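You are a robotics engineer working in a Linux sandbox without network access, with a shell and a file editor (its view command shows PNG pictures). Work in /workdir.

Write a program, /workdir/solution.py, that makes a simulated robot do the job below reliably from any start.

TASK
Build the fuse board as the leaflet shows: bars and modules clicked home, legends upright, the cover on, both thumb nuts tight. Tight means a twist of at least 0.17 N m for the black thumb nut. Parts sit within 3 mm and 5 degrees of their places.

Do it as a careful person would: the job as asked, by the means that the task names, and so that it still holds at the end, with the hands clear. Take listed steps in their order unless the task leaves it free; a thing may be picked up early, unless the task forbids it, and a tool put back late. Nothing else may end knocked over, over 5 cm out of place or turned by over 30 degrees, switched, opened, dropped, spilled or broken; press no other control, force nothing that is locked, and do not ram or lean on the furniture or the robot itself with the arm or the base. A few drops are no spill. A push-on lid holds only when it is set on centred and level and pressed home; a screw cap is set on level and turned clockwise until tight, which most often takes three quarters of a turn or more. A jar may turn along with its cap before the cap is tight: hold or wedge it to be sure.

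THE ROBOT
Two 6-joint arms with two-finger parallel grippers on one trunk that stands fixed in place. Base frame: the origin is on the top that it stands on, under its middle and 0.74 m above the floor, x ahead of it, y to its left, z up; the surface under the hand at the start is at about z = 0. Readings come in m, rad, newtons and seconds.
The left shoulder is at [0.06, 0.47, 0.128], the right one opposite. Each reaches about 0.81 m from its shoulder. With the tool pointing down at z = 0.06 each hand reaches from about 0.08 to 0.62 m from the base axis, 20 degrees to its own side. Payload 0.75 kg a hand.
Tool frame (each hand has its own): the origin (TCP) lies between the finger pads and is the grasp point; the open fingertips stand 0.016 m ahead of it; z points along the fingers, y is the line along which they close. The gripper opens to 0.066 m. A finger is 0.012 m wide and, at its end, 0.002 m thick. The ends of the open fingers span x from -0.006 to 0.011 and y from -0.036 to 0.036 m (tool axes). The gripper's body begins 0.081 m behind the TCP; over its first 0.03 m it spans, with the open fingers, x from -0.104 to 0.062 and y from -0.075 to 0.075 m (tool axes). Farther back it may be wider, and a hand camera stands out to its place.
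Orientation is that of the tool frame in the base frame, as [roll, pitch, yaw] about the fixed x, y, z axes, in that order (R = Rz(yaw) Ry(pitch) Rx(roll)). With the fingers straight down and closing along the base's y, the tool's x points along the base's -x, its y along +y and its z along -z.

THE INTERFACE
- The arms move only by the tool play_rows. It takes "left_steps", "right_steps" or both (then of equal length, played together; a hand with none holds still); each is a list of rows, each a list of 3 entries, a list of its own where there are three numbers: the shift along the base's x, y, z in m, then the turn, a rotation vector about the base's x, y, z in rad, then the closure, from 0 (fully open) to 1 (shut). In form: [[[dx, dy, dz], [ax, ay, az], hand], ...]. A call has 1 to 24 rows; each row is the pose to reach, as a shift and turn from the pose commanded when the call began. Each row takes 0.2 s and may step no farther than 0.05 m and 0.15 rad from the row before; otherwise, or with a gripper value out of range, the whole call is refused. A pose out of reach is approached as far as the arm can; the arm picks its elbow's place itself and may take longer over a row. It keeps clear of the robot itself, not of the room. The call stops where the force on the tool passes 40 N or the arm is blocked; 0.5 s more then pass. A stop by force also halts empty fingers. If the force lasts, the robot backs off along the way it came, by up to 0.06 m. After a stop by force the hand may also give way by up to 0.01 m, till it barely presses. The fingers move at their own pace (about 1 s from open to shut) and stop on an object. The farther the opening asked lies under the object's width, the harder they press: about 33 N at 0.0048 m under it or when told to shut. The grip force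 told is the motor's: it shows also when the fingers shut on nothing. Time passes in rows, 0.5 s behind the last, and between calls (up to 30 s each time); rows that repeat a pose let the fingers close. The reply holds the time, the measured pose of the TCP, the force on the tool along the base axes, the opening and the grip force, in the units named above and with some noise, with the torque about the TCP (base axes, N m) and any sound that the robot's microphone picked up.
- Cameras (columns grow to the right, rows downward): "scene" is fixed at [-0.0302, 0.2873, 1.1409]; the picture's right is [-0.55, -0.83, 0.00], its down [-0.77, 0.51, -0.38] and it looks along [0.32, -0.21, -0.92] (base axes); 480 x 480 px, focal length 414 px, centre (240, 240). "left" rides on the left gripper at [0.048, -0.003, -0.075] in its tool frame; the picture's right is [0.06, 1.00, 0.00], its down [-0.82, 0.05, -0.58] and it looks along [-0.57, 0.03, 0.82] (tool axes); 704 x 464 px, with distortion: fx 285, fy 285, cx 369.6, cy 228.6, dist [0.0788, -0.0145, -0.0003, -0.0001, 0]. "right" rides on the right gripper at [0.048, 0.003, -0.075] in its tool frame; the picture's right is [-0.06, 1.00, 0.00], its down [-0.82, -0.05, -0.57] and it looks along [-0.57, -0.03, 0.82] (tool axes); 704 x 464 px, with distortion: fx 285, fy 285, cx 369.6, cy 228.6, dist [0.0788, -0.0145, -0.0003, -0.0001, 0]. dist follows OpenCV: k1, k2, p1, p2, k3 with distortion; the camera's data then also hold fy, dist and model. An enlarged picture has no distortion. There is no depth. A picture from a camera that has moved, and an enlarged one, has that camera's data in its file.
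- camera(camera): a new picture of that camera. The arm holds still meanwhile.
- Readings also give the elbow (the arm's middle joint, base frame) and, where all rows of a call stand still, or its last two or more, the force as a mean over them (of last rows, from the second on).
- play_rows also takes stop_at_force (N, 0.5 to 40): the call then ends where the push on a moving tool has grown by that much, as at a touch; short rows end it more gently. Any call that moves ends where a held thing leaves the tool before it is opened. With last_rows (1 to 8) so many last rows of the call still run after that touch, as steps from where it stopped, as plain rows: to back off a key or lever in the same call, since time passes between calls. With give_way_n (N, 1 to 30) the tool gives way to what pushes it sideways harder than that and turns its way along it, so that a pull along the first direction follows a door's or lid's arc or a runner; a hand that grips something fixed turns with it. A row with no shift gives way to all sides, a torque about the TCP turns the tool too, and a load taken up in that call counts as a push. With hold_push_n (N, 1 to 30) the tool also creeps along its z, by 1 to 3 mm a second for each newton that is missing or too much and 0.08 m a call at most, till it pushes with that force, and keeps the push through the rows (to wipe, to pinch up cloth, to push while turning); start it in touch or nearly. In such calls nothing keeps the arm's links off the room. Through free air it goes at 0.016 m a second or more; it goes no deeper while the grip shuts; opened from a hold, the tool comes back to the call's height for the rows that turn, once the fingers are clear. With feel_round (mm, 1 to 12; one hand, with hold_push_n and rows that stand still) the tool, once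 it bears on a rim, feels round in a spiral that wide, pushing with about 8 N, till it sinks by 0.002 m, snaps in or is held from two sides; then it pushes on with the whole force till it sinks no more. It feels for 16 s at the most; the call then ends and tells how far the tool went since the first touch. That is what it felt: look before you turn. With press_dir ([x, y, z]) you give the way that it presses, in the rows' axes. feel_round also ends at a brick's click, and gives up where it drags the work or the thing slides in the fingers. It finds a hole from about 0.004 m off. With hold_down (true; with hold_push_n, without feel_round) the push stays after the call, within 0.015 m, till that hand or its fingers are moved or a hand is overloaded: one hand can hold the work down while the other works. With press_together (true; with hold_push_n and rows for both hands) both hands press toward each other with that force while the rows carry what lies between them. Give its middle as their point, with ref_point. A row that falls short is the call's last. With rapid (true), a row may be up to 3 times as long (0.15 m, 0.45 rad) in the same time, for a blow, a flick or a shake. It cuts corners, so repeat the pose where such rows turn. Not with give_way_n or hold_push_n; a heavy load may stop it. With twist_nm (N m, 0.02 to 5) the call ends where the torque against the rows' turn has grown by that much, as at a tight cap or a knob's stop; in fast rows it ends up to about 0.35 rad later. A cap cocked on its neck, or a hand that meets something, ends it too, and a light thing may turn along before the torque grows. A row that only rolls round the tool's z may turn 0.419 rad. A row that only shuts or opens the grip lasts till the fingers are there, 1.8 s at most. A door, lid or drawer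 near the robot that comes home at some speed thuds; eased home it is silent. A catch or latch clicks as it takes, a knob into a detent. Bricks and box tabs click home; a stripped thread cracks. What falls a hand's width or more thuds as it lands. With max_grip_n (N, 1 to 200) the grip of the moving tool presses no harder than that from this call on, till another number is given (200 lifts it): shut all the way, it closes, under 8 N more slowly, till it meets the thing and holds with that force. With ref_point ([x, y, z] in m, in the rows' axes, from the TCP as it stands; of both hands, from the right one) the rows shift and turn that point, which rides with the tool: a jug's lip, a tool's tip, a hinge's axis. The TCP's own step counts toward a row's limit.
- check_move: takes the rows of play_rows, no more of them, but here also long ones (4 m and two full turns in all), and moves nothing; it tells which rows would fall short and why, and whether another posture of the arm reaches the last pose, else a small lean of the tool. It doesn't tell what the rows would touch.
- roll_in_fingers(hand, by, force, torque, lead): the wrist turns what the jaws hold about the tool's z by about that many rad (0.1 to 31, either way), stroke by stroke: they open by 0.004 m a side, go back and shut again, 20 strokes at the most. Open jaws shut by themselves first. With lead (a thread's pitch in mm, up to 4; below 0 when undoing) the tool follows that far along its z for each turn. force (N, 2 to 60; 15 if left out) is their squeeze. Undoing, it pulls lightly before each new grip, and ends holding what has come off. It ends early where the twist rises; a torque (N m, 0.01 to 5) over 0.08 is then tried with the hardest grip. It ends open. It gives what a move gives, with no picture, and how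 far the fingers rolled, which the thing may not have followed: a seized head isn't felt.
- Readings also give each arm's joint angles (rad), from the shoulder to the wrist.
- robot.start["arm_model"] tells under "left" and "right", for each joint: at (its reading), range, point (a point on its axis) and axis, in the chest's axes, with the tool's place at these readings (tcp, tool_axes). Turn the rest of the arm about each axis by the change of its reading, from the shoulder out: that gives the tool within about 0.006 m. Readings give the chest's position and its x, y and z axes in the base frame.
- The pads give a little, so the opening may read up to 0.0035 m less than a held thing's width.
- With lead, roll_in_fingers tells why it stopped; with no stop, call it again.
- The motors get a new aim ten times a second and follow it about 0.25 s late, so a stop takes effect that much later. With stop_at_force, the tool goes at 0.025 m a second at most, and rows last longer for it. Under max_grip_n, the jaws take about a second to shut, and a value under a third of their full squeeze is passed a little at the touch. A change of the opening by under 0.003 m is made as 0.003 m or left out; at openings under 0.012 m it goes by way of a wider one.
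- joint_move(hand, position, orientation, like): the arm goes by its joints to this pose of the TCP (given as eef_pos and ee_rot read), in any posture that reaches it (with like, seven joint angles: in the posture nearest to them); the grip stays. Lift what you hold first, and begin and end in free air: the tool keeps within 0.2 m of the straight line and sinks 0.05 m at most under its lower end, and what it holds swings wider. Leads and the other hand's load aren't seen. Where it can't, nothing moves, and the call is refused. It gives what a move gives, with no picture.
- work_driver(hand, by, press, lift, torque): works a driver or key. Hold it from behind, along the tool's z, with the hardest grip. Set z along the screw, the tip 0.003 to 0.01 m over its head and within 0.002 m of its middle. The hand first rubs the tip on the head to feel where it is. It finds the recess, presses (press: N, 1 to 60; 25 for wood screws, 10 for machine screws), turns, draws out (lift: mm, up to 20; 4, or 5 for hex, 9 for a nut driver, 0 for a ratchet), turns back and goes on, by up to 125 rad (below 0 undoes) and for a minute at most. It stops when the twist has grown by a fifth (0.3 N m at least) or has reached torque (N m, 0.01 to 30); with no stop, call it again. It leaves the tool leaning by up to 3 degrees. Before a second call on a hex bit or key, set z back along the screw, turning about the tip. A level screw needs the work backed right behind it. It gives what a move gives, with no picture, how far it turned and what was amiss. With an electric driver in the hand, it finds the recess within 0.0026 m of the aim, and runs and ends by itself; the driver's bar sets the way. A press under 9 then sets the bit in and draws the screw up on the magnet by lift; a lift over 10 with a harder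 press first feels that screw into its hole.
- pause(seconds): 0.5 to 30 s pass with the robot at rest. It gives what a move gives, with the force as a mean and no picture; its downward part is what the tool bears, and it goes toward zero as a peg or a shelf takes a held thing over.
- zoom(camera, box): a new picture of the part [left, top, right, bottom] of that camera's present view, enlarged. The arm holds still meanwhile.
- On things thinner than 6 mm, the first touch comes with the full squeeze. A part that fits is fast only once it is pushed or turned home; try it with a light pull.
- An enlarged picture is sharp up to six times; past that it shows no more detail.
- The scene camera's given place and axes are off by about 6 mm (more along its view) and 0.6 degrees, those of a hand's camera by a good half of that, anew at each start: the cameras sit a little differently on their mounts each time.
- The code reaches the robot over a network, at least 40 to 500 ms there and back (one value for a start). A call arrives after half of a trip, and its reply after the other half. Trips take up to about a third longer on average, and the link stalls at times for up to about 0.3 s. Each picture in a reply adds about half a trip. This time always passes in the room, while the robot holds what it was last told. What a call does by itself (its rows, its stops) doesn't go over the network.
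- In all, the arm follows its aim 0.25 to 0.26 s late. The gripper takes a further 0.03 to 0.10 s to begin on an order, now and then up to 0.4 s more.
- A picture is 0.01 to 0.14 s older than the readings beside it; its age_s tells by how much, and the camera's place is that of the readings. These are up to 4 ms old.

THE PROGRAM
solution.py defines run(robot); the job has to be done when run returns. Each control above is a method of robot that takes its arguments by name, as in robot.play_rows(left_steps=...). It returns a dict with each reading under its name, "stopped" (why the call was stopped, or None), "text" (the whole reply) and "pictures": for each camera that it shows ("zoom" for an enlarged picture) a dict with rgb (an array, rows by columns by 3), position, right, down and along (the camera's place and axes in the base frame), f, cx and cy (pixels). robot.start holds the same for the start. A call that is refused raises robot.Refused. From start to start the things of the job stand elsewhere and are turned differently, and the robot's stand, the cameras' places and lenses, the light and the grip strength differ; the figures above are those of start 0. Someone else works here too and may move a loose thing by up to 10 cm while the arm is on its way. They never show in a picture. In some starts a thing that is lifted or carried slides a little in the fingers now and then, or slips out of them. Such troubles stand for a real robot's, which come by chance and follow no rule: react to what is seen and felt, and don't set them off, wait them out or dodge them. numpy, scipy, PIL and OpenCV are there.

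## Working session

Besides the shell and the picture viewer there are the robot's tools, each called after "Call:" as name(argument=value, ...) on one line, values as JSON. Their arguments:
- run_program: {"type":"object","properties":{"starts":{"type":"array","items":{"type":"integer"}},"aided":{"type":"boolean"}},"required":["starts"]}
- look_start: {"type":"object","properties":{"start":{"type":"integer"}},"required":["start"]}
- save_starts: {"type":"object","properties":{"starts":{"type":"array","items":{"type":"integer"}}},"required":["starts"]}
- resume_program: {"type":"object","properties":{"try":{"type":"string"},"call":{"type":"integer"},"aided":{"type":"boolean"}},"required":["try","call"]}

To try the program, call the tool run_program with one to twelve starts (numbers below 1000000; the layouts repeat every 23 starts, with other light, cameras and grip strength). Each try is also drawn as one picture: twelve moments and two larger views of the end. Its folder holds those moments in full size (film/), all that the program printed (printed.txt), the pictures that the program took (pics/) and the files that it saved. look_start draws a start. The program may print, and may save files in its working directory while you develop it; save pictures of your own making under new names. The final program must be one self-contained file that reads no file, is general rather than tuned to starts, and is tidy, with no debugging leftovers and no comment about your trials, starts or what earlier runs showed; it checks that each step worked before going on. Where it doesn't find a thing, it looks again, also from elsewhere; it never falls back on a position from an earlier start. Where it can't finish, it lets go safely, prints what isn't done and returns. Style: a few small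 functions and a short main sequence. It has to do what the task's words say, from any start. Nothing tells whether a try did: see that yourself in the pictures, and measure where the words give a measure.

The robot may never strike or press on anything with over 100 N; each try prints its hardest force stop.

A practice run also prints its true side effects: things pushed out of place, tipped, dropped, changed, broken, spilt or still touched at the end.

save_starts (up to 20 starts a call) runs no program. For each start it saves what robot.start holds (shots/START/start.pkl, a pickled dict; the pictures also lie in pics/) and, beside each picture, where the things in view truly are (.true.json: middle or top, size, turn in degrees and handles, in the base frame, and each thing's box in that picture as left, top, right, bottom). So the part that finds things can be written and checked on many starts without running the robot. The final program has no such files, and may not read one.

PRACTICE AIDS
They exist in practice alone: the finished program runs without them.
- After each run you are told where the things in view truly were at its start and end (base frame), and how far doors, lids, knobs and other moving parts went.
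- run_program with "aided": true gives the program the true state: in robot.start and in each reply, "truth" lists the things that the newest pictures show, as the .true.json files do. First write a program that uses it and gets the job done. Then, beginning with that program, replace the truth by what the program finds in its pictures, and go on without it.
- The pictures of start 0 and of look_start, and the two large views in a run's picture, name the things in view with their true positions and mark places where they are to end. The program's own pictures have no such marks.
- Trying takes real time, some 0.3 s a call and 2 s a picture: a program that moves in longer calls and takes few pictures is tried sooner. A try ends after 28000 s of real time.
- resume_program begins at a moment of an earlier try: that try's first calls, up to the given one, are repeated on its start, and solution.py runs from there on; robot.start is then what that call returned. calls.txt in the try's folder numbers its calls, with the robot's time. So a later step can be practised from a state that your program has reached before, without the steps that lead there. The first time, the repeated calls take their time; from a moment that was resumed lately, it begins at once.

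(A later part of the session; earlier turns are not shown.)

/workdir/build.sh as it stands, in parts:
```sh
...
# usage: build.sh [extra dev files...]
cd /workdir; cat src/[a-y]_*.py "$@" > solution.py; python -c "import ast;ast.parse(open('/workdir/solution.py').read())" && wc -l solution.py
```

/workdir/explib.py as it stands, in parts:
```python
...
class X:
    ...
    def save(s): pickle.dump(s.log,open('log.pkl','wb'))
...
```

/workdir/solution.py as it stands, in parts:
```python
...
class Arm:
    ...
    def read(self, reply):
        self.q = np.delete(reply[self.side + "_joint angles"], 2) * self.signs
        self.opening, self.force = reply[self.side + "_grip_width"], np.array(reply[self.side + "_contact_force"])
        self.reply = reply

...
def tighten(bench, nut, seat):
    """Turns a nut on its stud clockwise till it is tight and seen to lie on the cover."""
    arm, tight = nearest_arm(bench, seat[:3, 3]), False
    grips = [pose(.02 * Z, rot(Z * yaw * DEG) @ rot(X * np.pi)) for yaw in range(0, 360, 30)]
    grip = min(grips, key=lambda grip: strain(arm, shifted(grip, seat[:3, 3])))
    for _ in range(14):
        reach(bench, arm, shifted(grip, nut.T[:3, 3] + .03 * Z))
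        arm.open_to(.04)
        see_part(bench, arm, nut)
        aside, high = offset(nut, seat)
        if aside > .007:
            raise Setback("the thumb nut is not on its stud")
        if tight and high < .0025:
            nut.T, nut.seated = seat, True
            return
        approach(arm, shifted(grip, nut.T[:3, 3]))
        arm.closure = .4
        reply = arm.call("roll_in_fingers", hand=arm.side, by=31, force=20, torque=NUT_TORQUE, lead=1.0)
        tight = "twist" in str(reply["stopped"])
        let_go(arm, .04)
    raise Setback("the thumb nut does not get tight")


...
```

View /workdir/v/leftnuts.png

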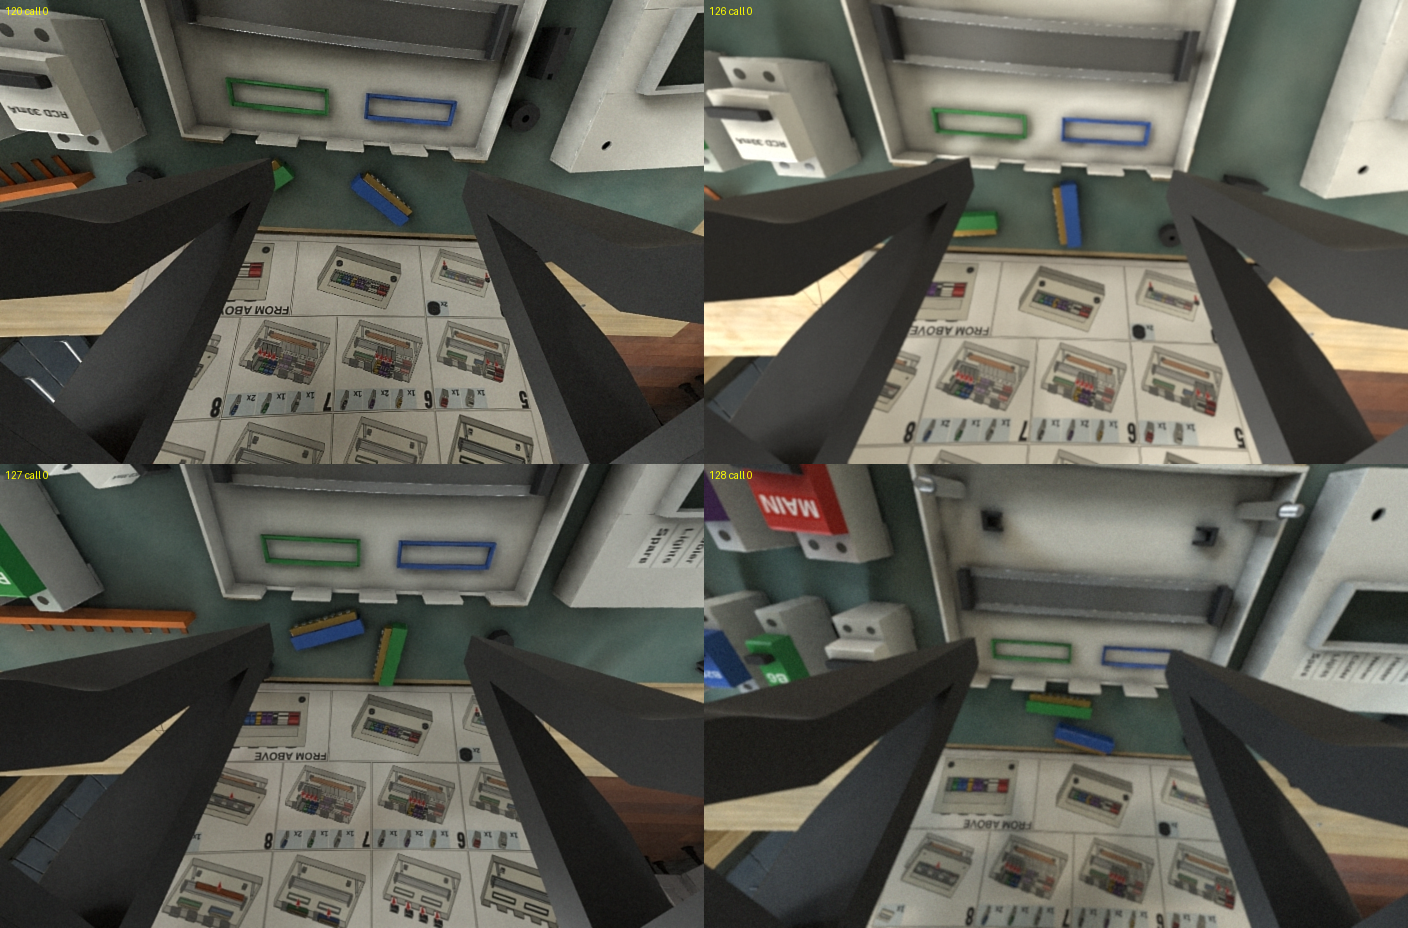

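```bash
cd /workdir && python - <<'E'
from PIL import Image, ImageDraw
import glob,os
out=Image.new('RGB',(3*528,4*348))
for i,(s,n) in enumerate(((120,1352),(126,718),(127,733),(128,742))):
    fs=sorted((int(os.path.basename(f).split('_')[0]),f) for f in glob.glob(f'runs/056_start{s}/pics/*.png'))
    sel=[x for x in fs if x[0]<n][-1:]+[x for x in fs if x[0]>n][:2]
    for j,(k,f) in enumerate(sel):
        im=Image.open(f).convert('RGB'); im.thumbnail((528,348))
        ImageDraw.Draw(im).text((5,5),f'{s} call {k}',fill=(255,255,0))
        out.paste(im,(j*528,i*348))
out.save('v/leftnuts.png')
E
grep -n "def " solution.py | grep -i -E "nut|tight|screw|thread"; for s in 120 126; do echo == $s; tail -8 runs/056_start$s/printed.txt | cut -c1-300; done; python - <<'E'
import re
s=open('/workdir/solution.py').read()
i=s.index('roll_in_fingers')
a=s.rfind('\ndef ',0,i); a2=s.rfind('\n    def ',0,i)
print(s[max(a,a2):i+3500])
E
```

```text
2000:def tighten(bench, nut, seat):
2089:def stage_nuts(bench):
== 120
The fuse board is built.
== 126
The fuse board is built.

def tighten(bench, nut, seat):
    """Turns a nut on its stud clockwise till it is tight and seen to lie on the cover."""
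    arm, tight = nearest_arm(bench, seat[:3, 3]), False
    grips = [pose(.02 * Z, rot(Z * yaw * DEG) @ rot(X * np.pi)) for yaw in range(0, 360, 30)]
    grip = min(grips, key=lambda grip: strain(arm, shifted(grip, seat[:3, 3])))
    for _ in range(14):
        reach(bench, arm, shifted(grip, nut.T[:3, 3] + .03 * Z))
        arm.open_to(.04)
        see_part(bench, arm, nut)
        aside, high = offset(nut, seat)
        if aside > .007:
            raise Setback("the thumb nut is not on its stud")
        if tight and high < .0025:
            nut.T, nut.seated = seat, True
            return
        approach(arm, shifted(grip, nut.T[:3, 3]))
        arm.closure = .4
        reply = arm.call("roll_in_fingers", hand=arm.side, by=31, force=20, torque=NUT_TORQUE, lead=1.0)
        tight = "twist" in str(reply["stopped"])
        let_go(arm, .04)
    raise Setback("the thumb nut does not get tight")


def mount(bench, kind, seat):
    """Gets a part of this kind home in this seat."""
    def parts_there():
        return [part for part in bench.parts
                if part.kind is kind and (abs(part.T - seat)[:3, 3] < [.005, .005, .009]).all()]

    if bench.shaken:
        settle_box(bench)
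    for arm in bench.arms:
        arm.trusted = arm.error, arm.doubt
    if not (any(part.seated or kind is NUT_KIND for part in parts_there())
            or kind.play and press_home(bench, locate(bench, kind, seat), seat)):
        arm, target = fetch(bench, kind, seat)
        bring(bench, arm, target)
        (click_in if kind.play else set_on_stud if kind is NUT_KIND else slide_home)(bench, arm, target)
    if kind is NUT_KIND:
        tighten(bench, parts_there()[0], seat)
    bench.shaken |= "pop" in bench.sounds
    bench.sounds.clear()


def put_away(bench, arm):
    """Leaves the held part on the bench: upright if it can be, else anyhow, and at need from a little height."""
    part, shape = arm.held, arm.held.kind.shape
    arm.withdraw(max(0, CRUISE - lowest(load(arm, arm.tool()))) * Z)
    park(bench, bench.other(arm))
    planner, grasp = Planner(bench, part, part.T), Grasp(arm.grip, arm.opening)
    rests = UPRIGHT + sorted(ON_X + ON_Y + UPSIDE_DOWN, key=lambda R: abs(R[2]) @ (shape.high - shape.low))
    as_held = rot(Y * np.pi) @ arm.grip[:3, :3].T
    for drop, R in [*itertools.product((0, .005), rests), (.002, as_held), (.015, as_held)]:
        for T in planner.resting_places(arm, grasp, [R], drop):
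            set_down(bench, arm, T)
            return lose(bench, part) if drop else None
    raise Setback(f"no place to put the {part.kind.name} down")


def free_hand(bench, arm):
    """Puts down what the hand holds, or notes where it fell. A part that has clicked home is left there."""
    arm.relax()
    part = arm.held
    if part and arm.opening < .002:
        part.T, arm.held = arm.tool() @ inv(arm.grip), None
        lose(bench, part)
        arm.open_to(.03)
    elif part and bench.clicked():
        let_go(arm, release_opening(arm.opening + .002))
    elif part and bench.other(arm).held is part:
        let_go(arm, arm.opening + .01, .07)
    elif part:
        put_away(bench, arm)


def persist(bench, job, *arguments, tries=10):
    """Does a job; after a setback it frees the hands and starts anew, with ever more whim in the choice of grasps."""
    for attempt in range(tries):
        bench.whim = .25 * max(0, attempt - 1)
        try:
            for arm in bench.arms if attempt else ():
                free_hand(bench, arm)
            return job(bench, *arguments)
        except Setback as setback:
            bench.shaken |= job is mount
            if attempt == tries - 1:
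                raise


def stage_nuts(bench):
    """Moves the nuts that the finished board would keep the hands from."""
    nuts = sorted((part for part in bench.loose() if part.kind is NUT_KIND), key=lambda part: -part.T[1, 3])
    board = copy.copy(bench)
    board.parts = [Part(kind, bench.box @ seat) for kind in KINDS[:-1] for seat in kind.seats] + nuts
    for nut, seat in zip(nuts, NUT_KIND.seats):
        later = Planner(board, nut, bench.box @ seat)
        if not later.directly(nut.T):
            move_aside(Planner(bench, 
```

View /workdir/v/leftnuts.png

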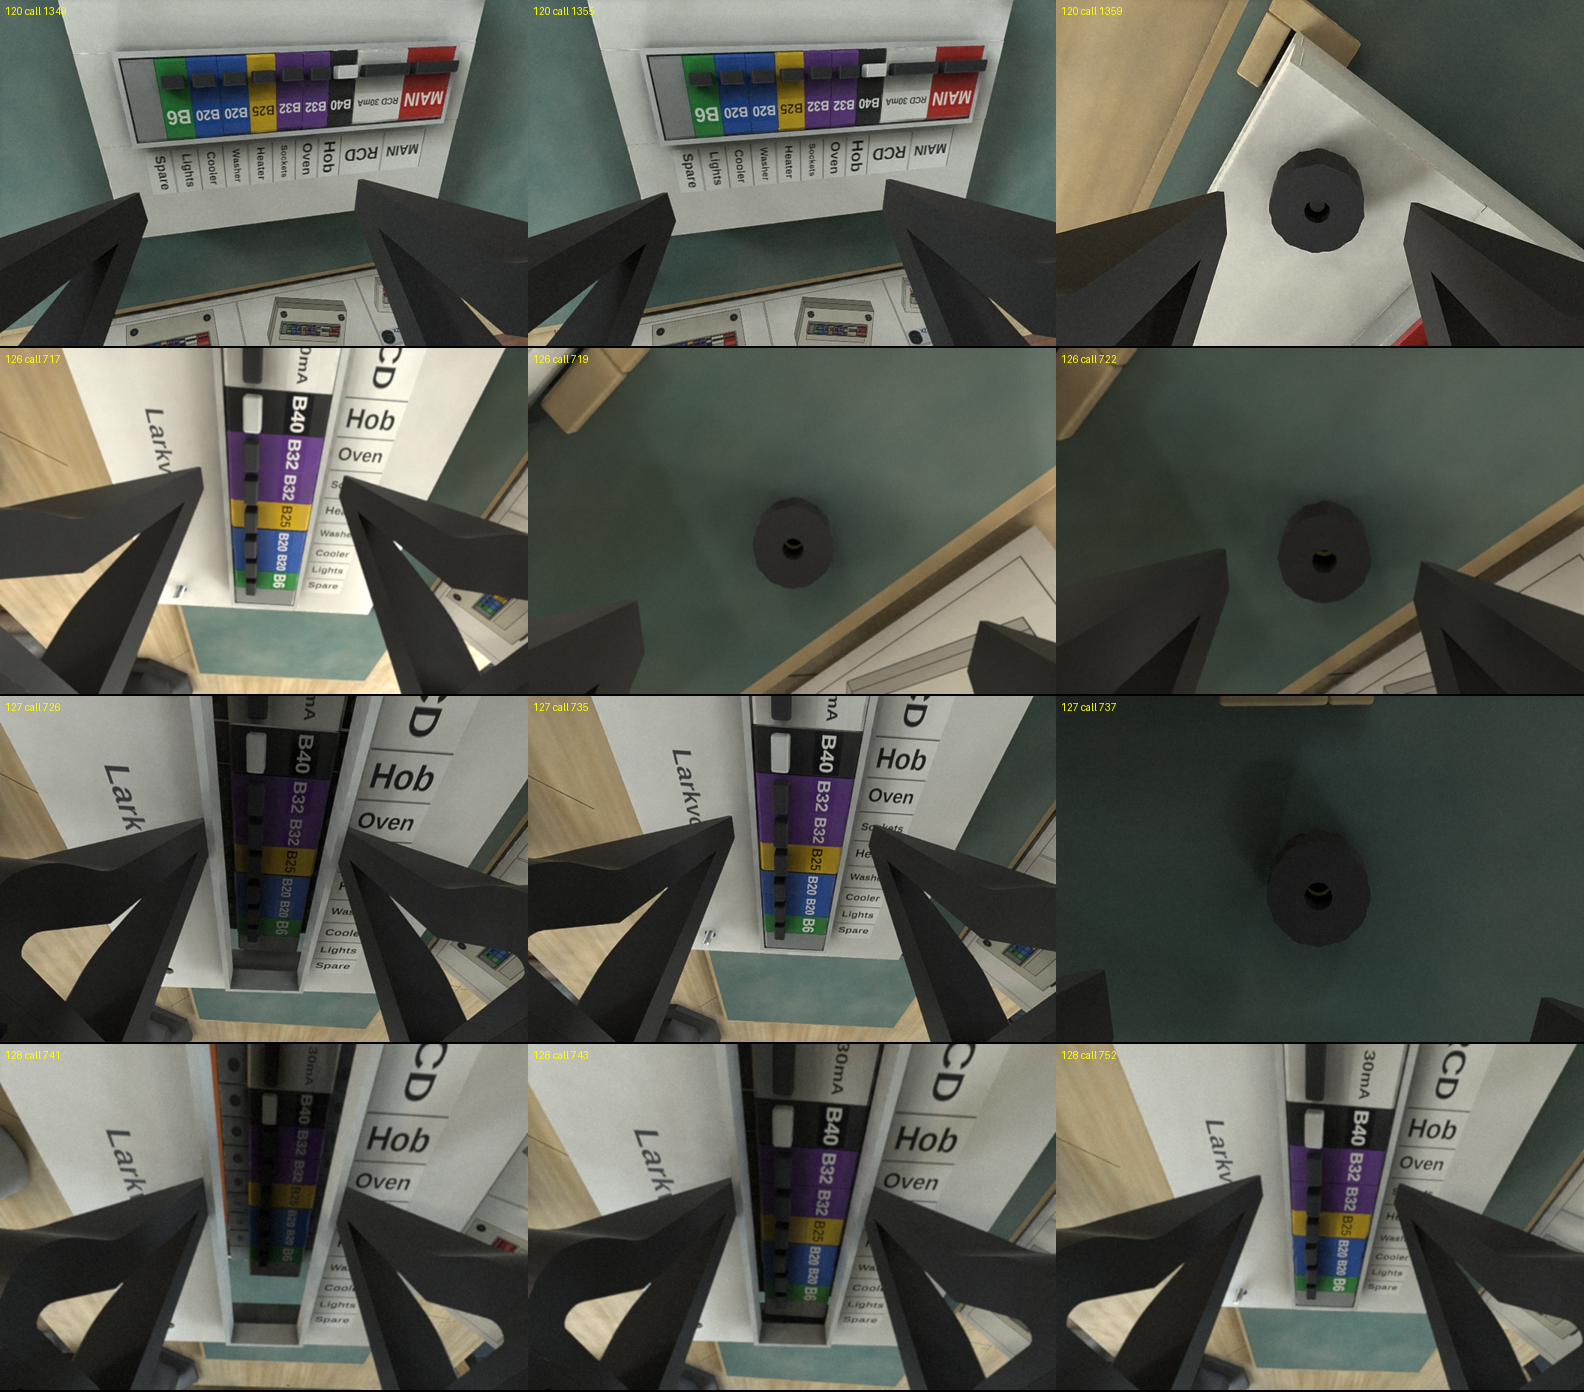

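```bash
cd /workdir && python - <<'E'
from PIL import Image, ImageDraw
import glob,os
W,H=282,186
out=Image.new('RGB',(7*W,6*H))
for i,s in enumerate((126,127,128)):
    fs=sorted((int(os.path.basename(f).split('_')[0]),f) for f in glob.glob(f'runs/056_start{s}/pics/*.png'))[-14:]
    for j,(k,f) in enumerate(fs):
        im=Image.open(f).convert('RGB'); im.thumbnail((W,H))
        ImageDraw.Draw(im).text((5,5),f'{s} pic {k}',fill=(255,255,0))
        out.paste(im,((j%7)*W,(2*i+j//7)*H))
out.save('v/leftnuts.png')
E
grep -n "^NUT_TORQUE\|NUT_TORQUE =" solution.py; grep -c roll_in_fingers runs/056_start120/calls.txt
```

```text
1654:NUT_TORQUE = .3     # N m; at least .17 is asked for
67
```

View /workdir/v/leftnuts.png

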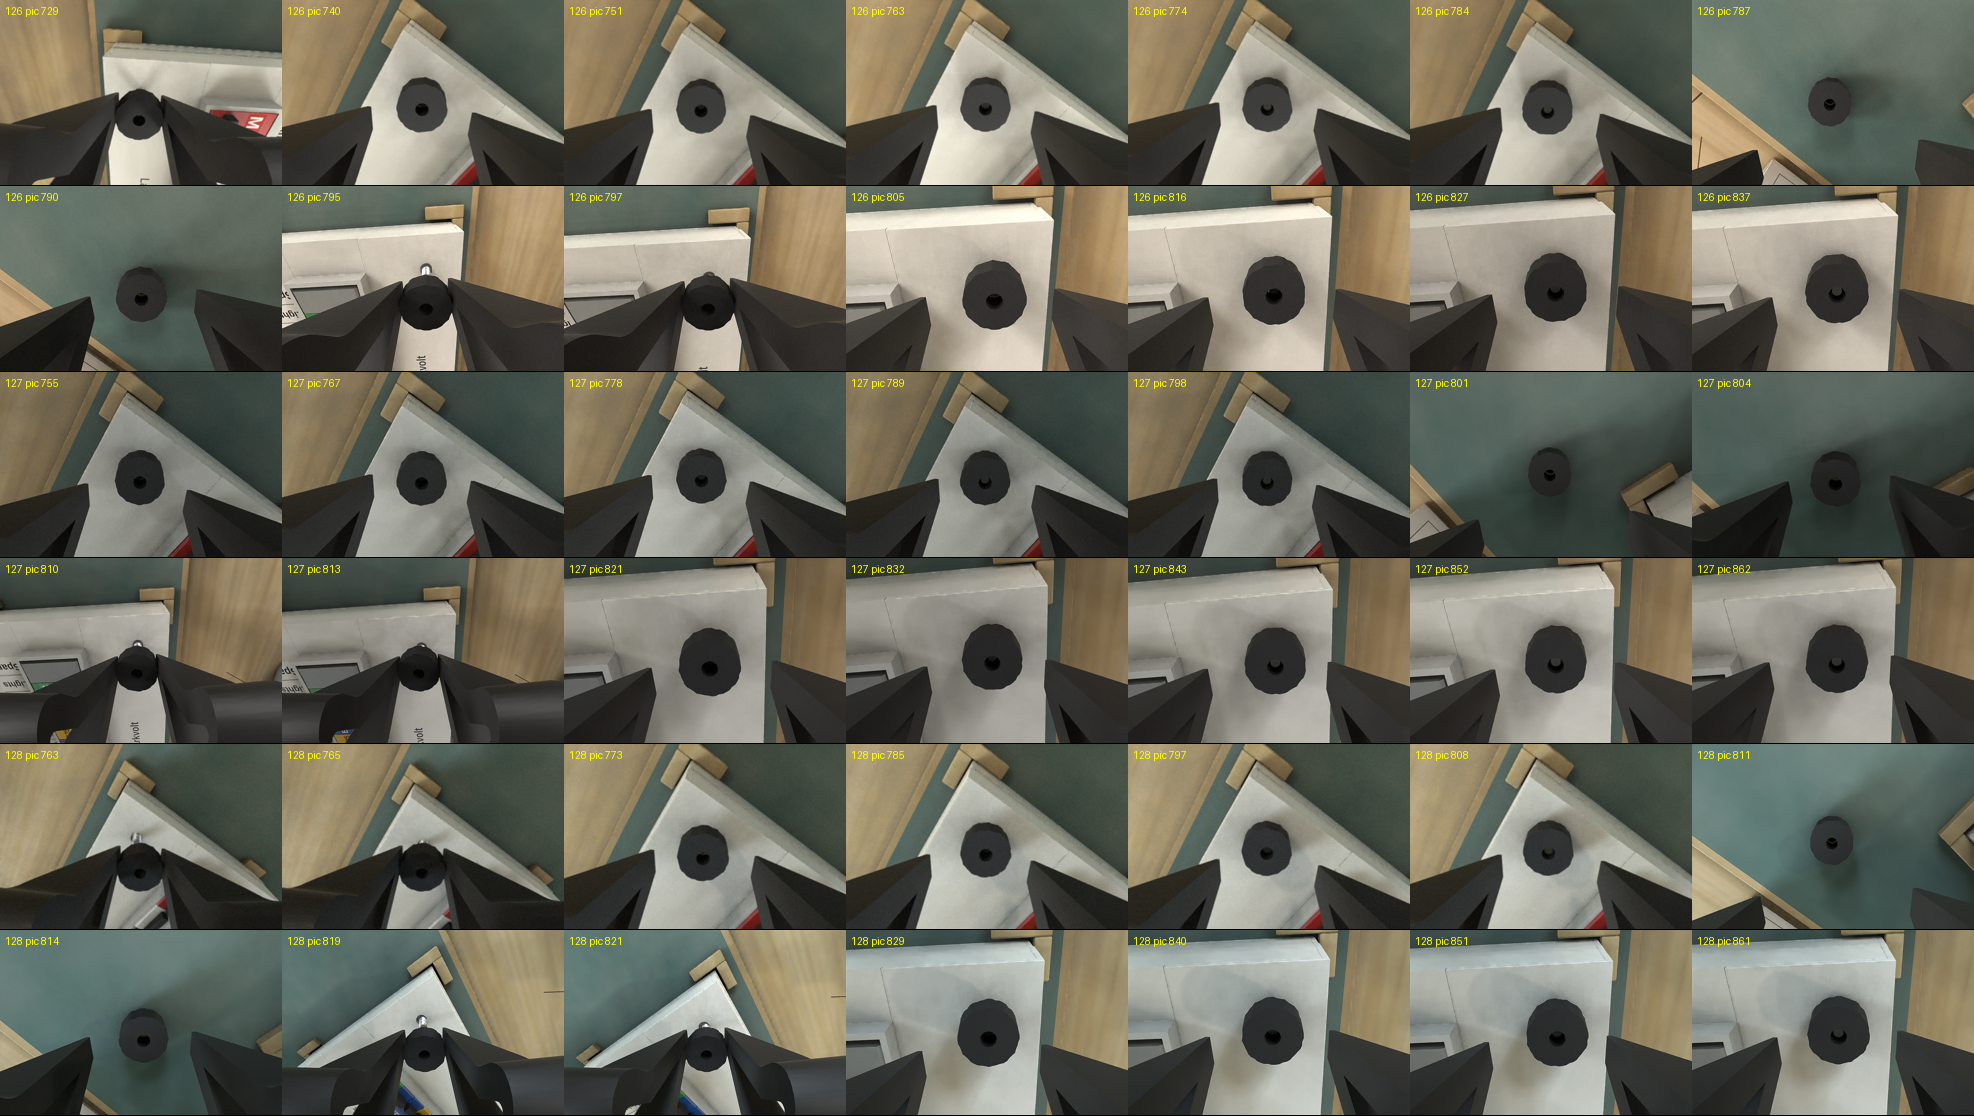

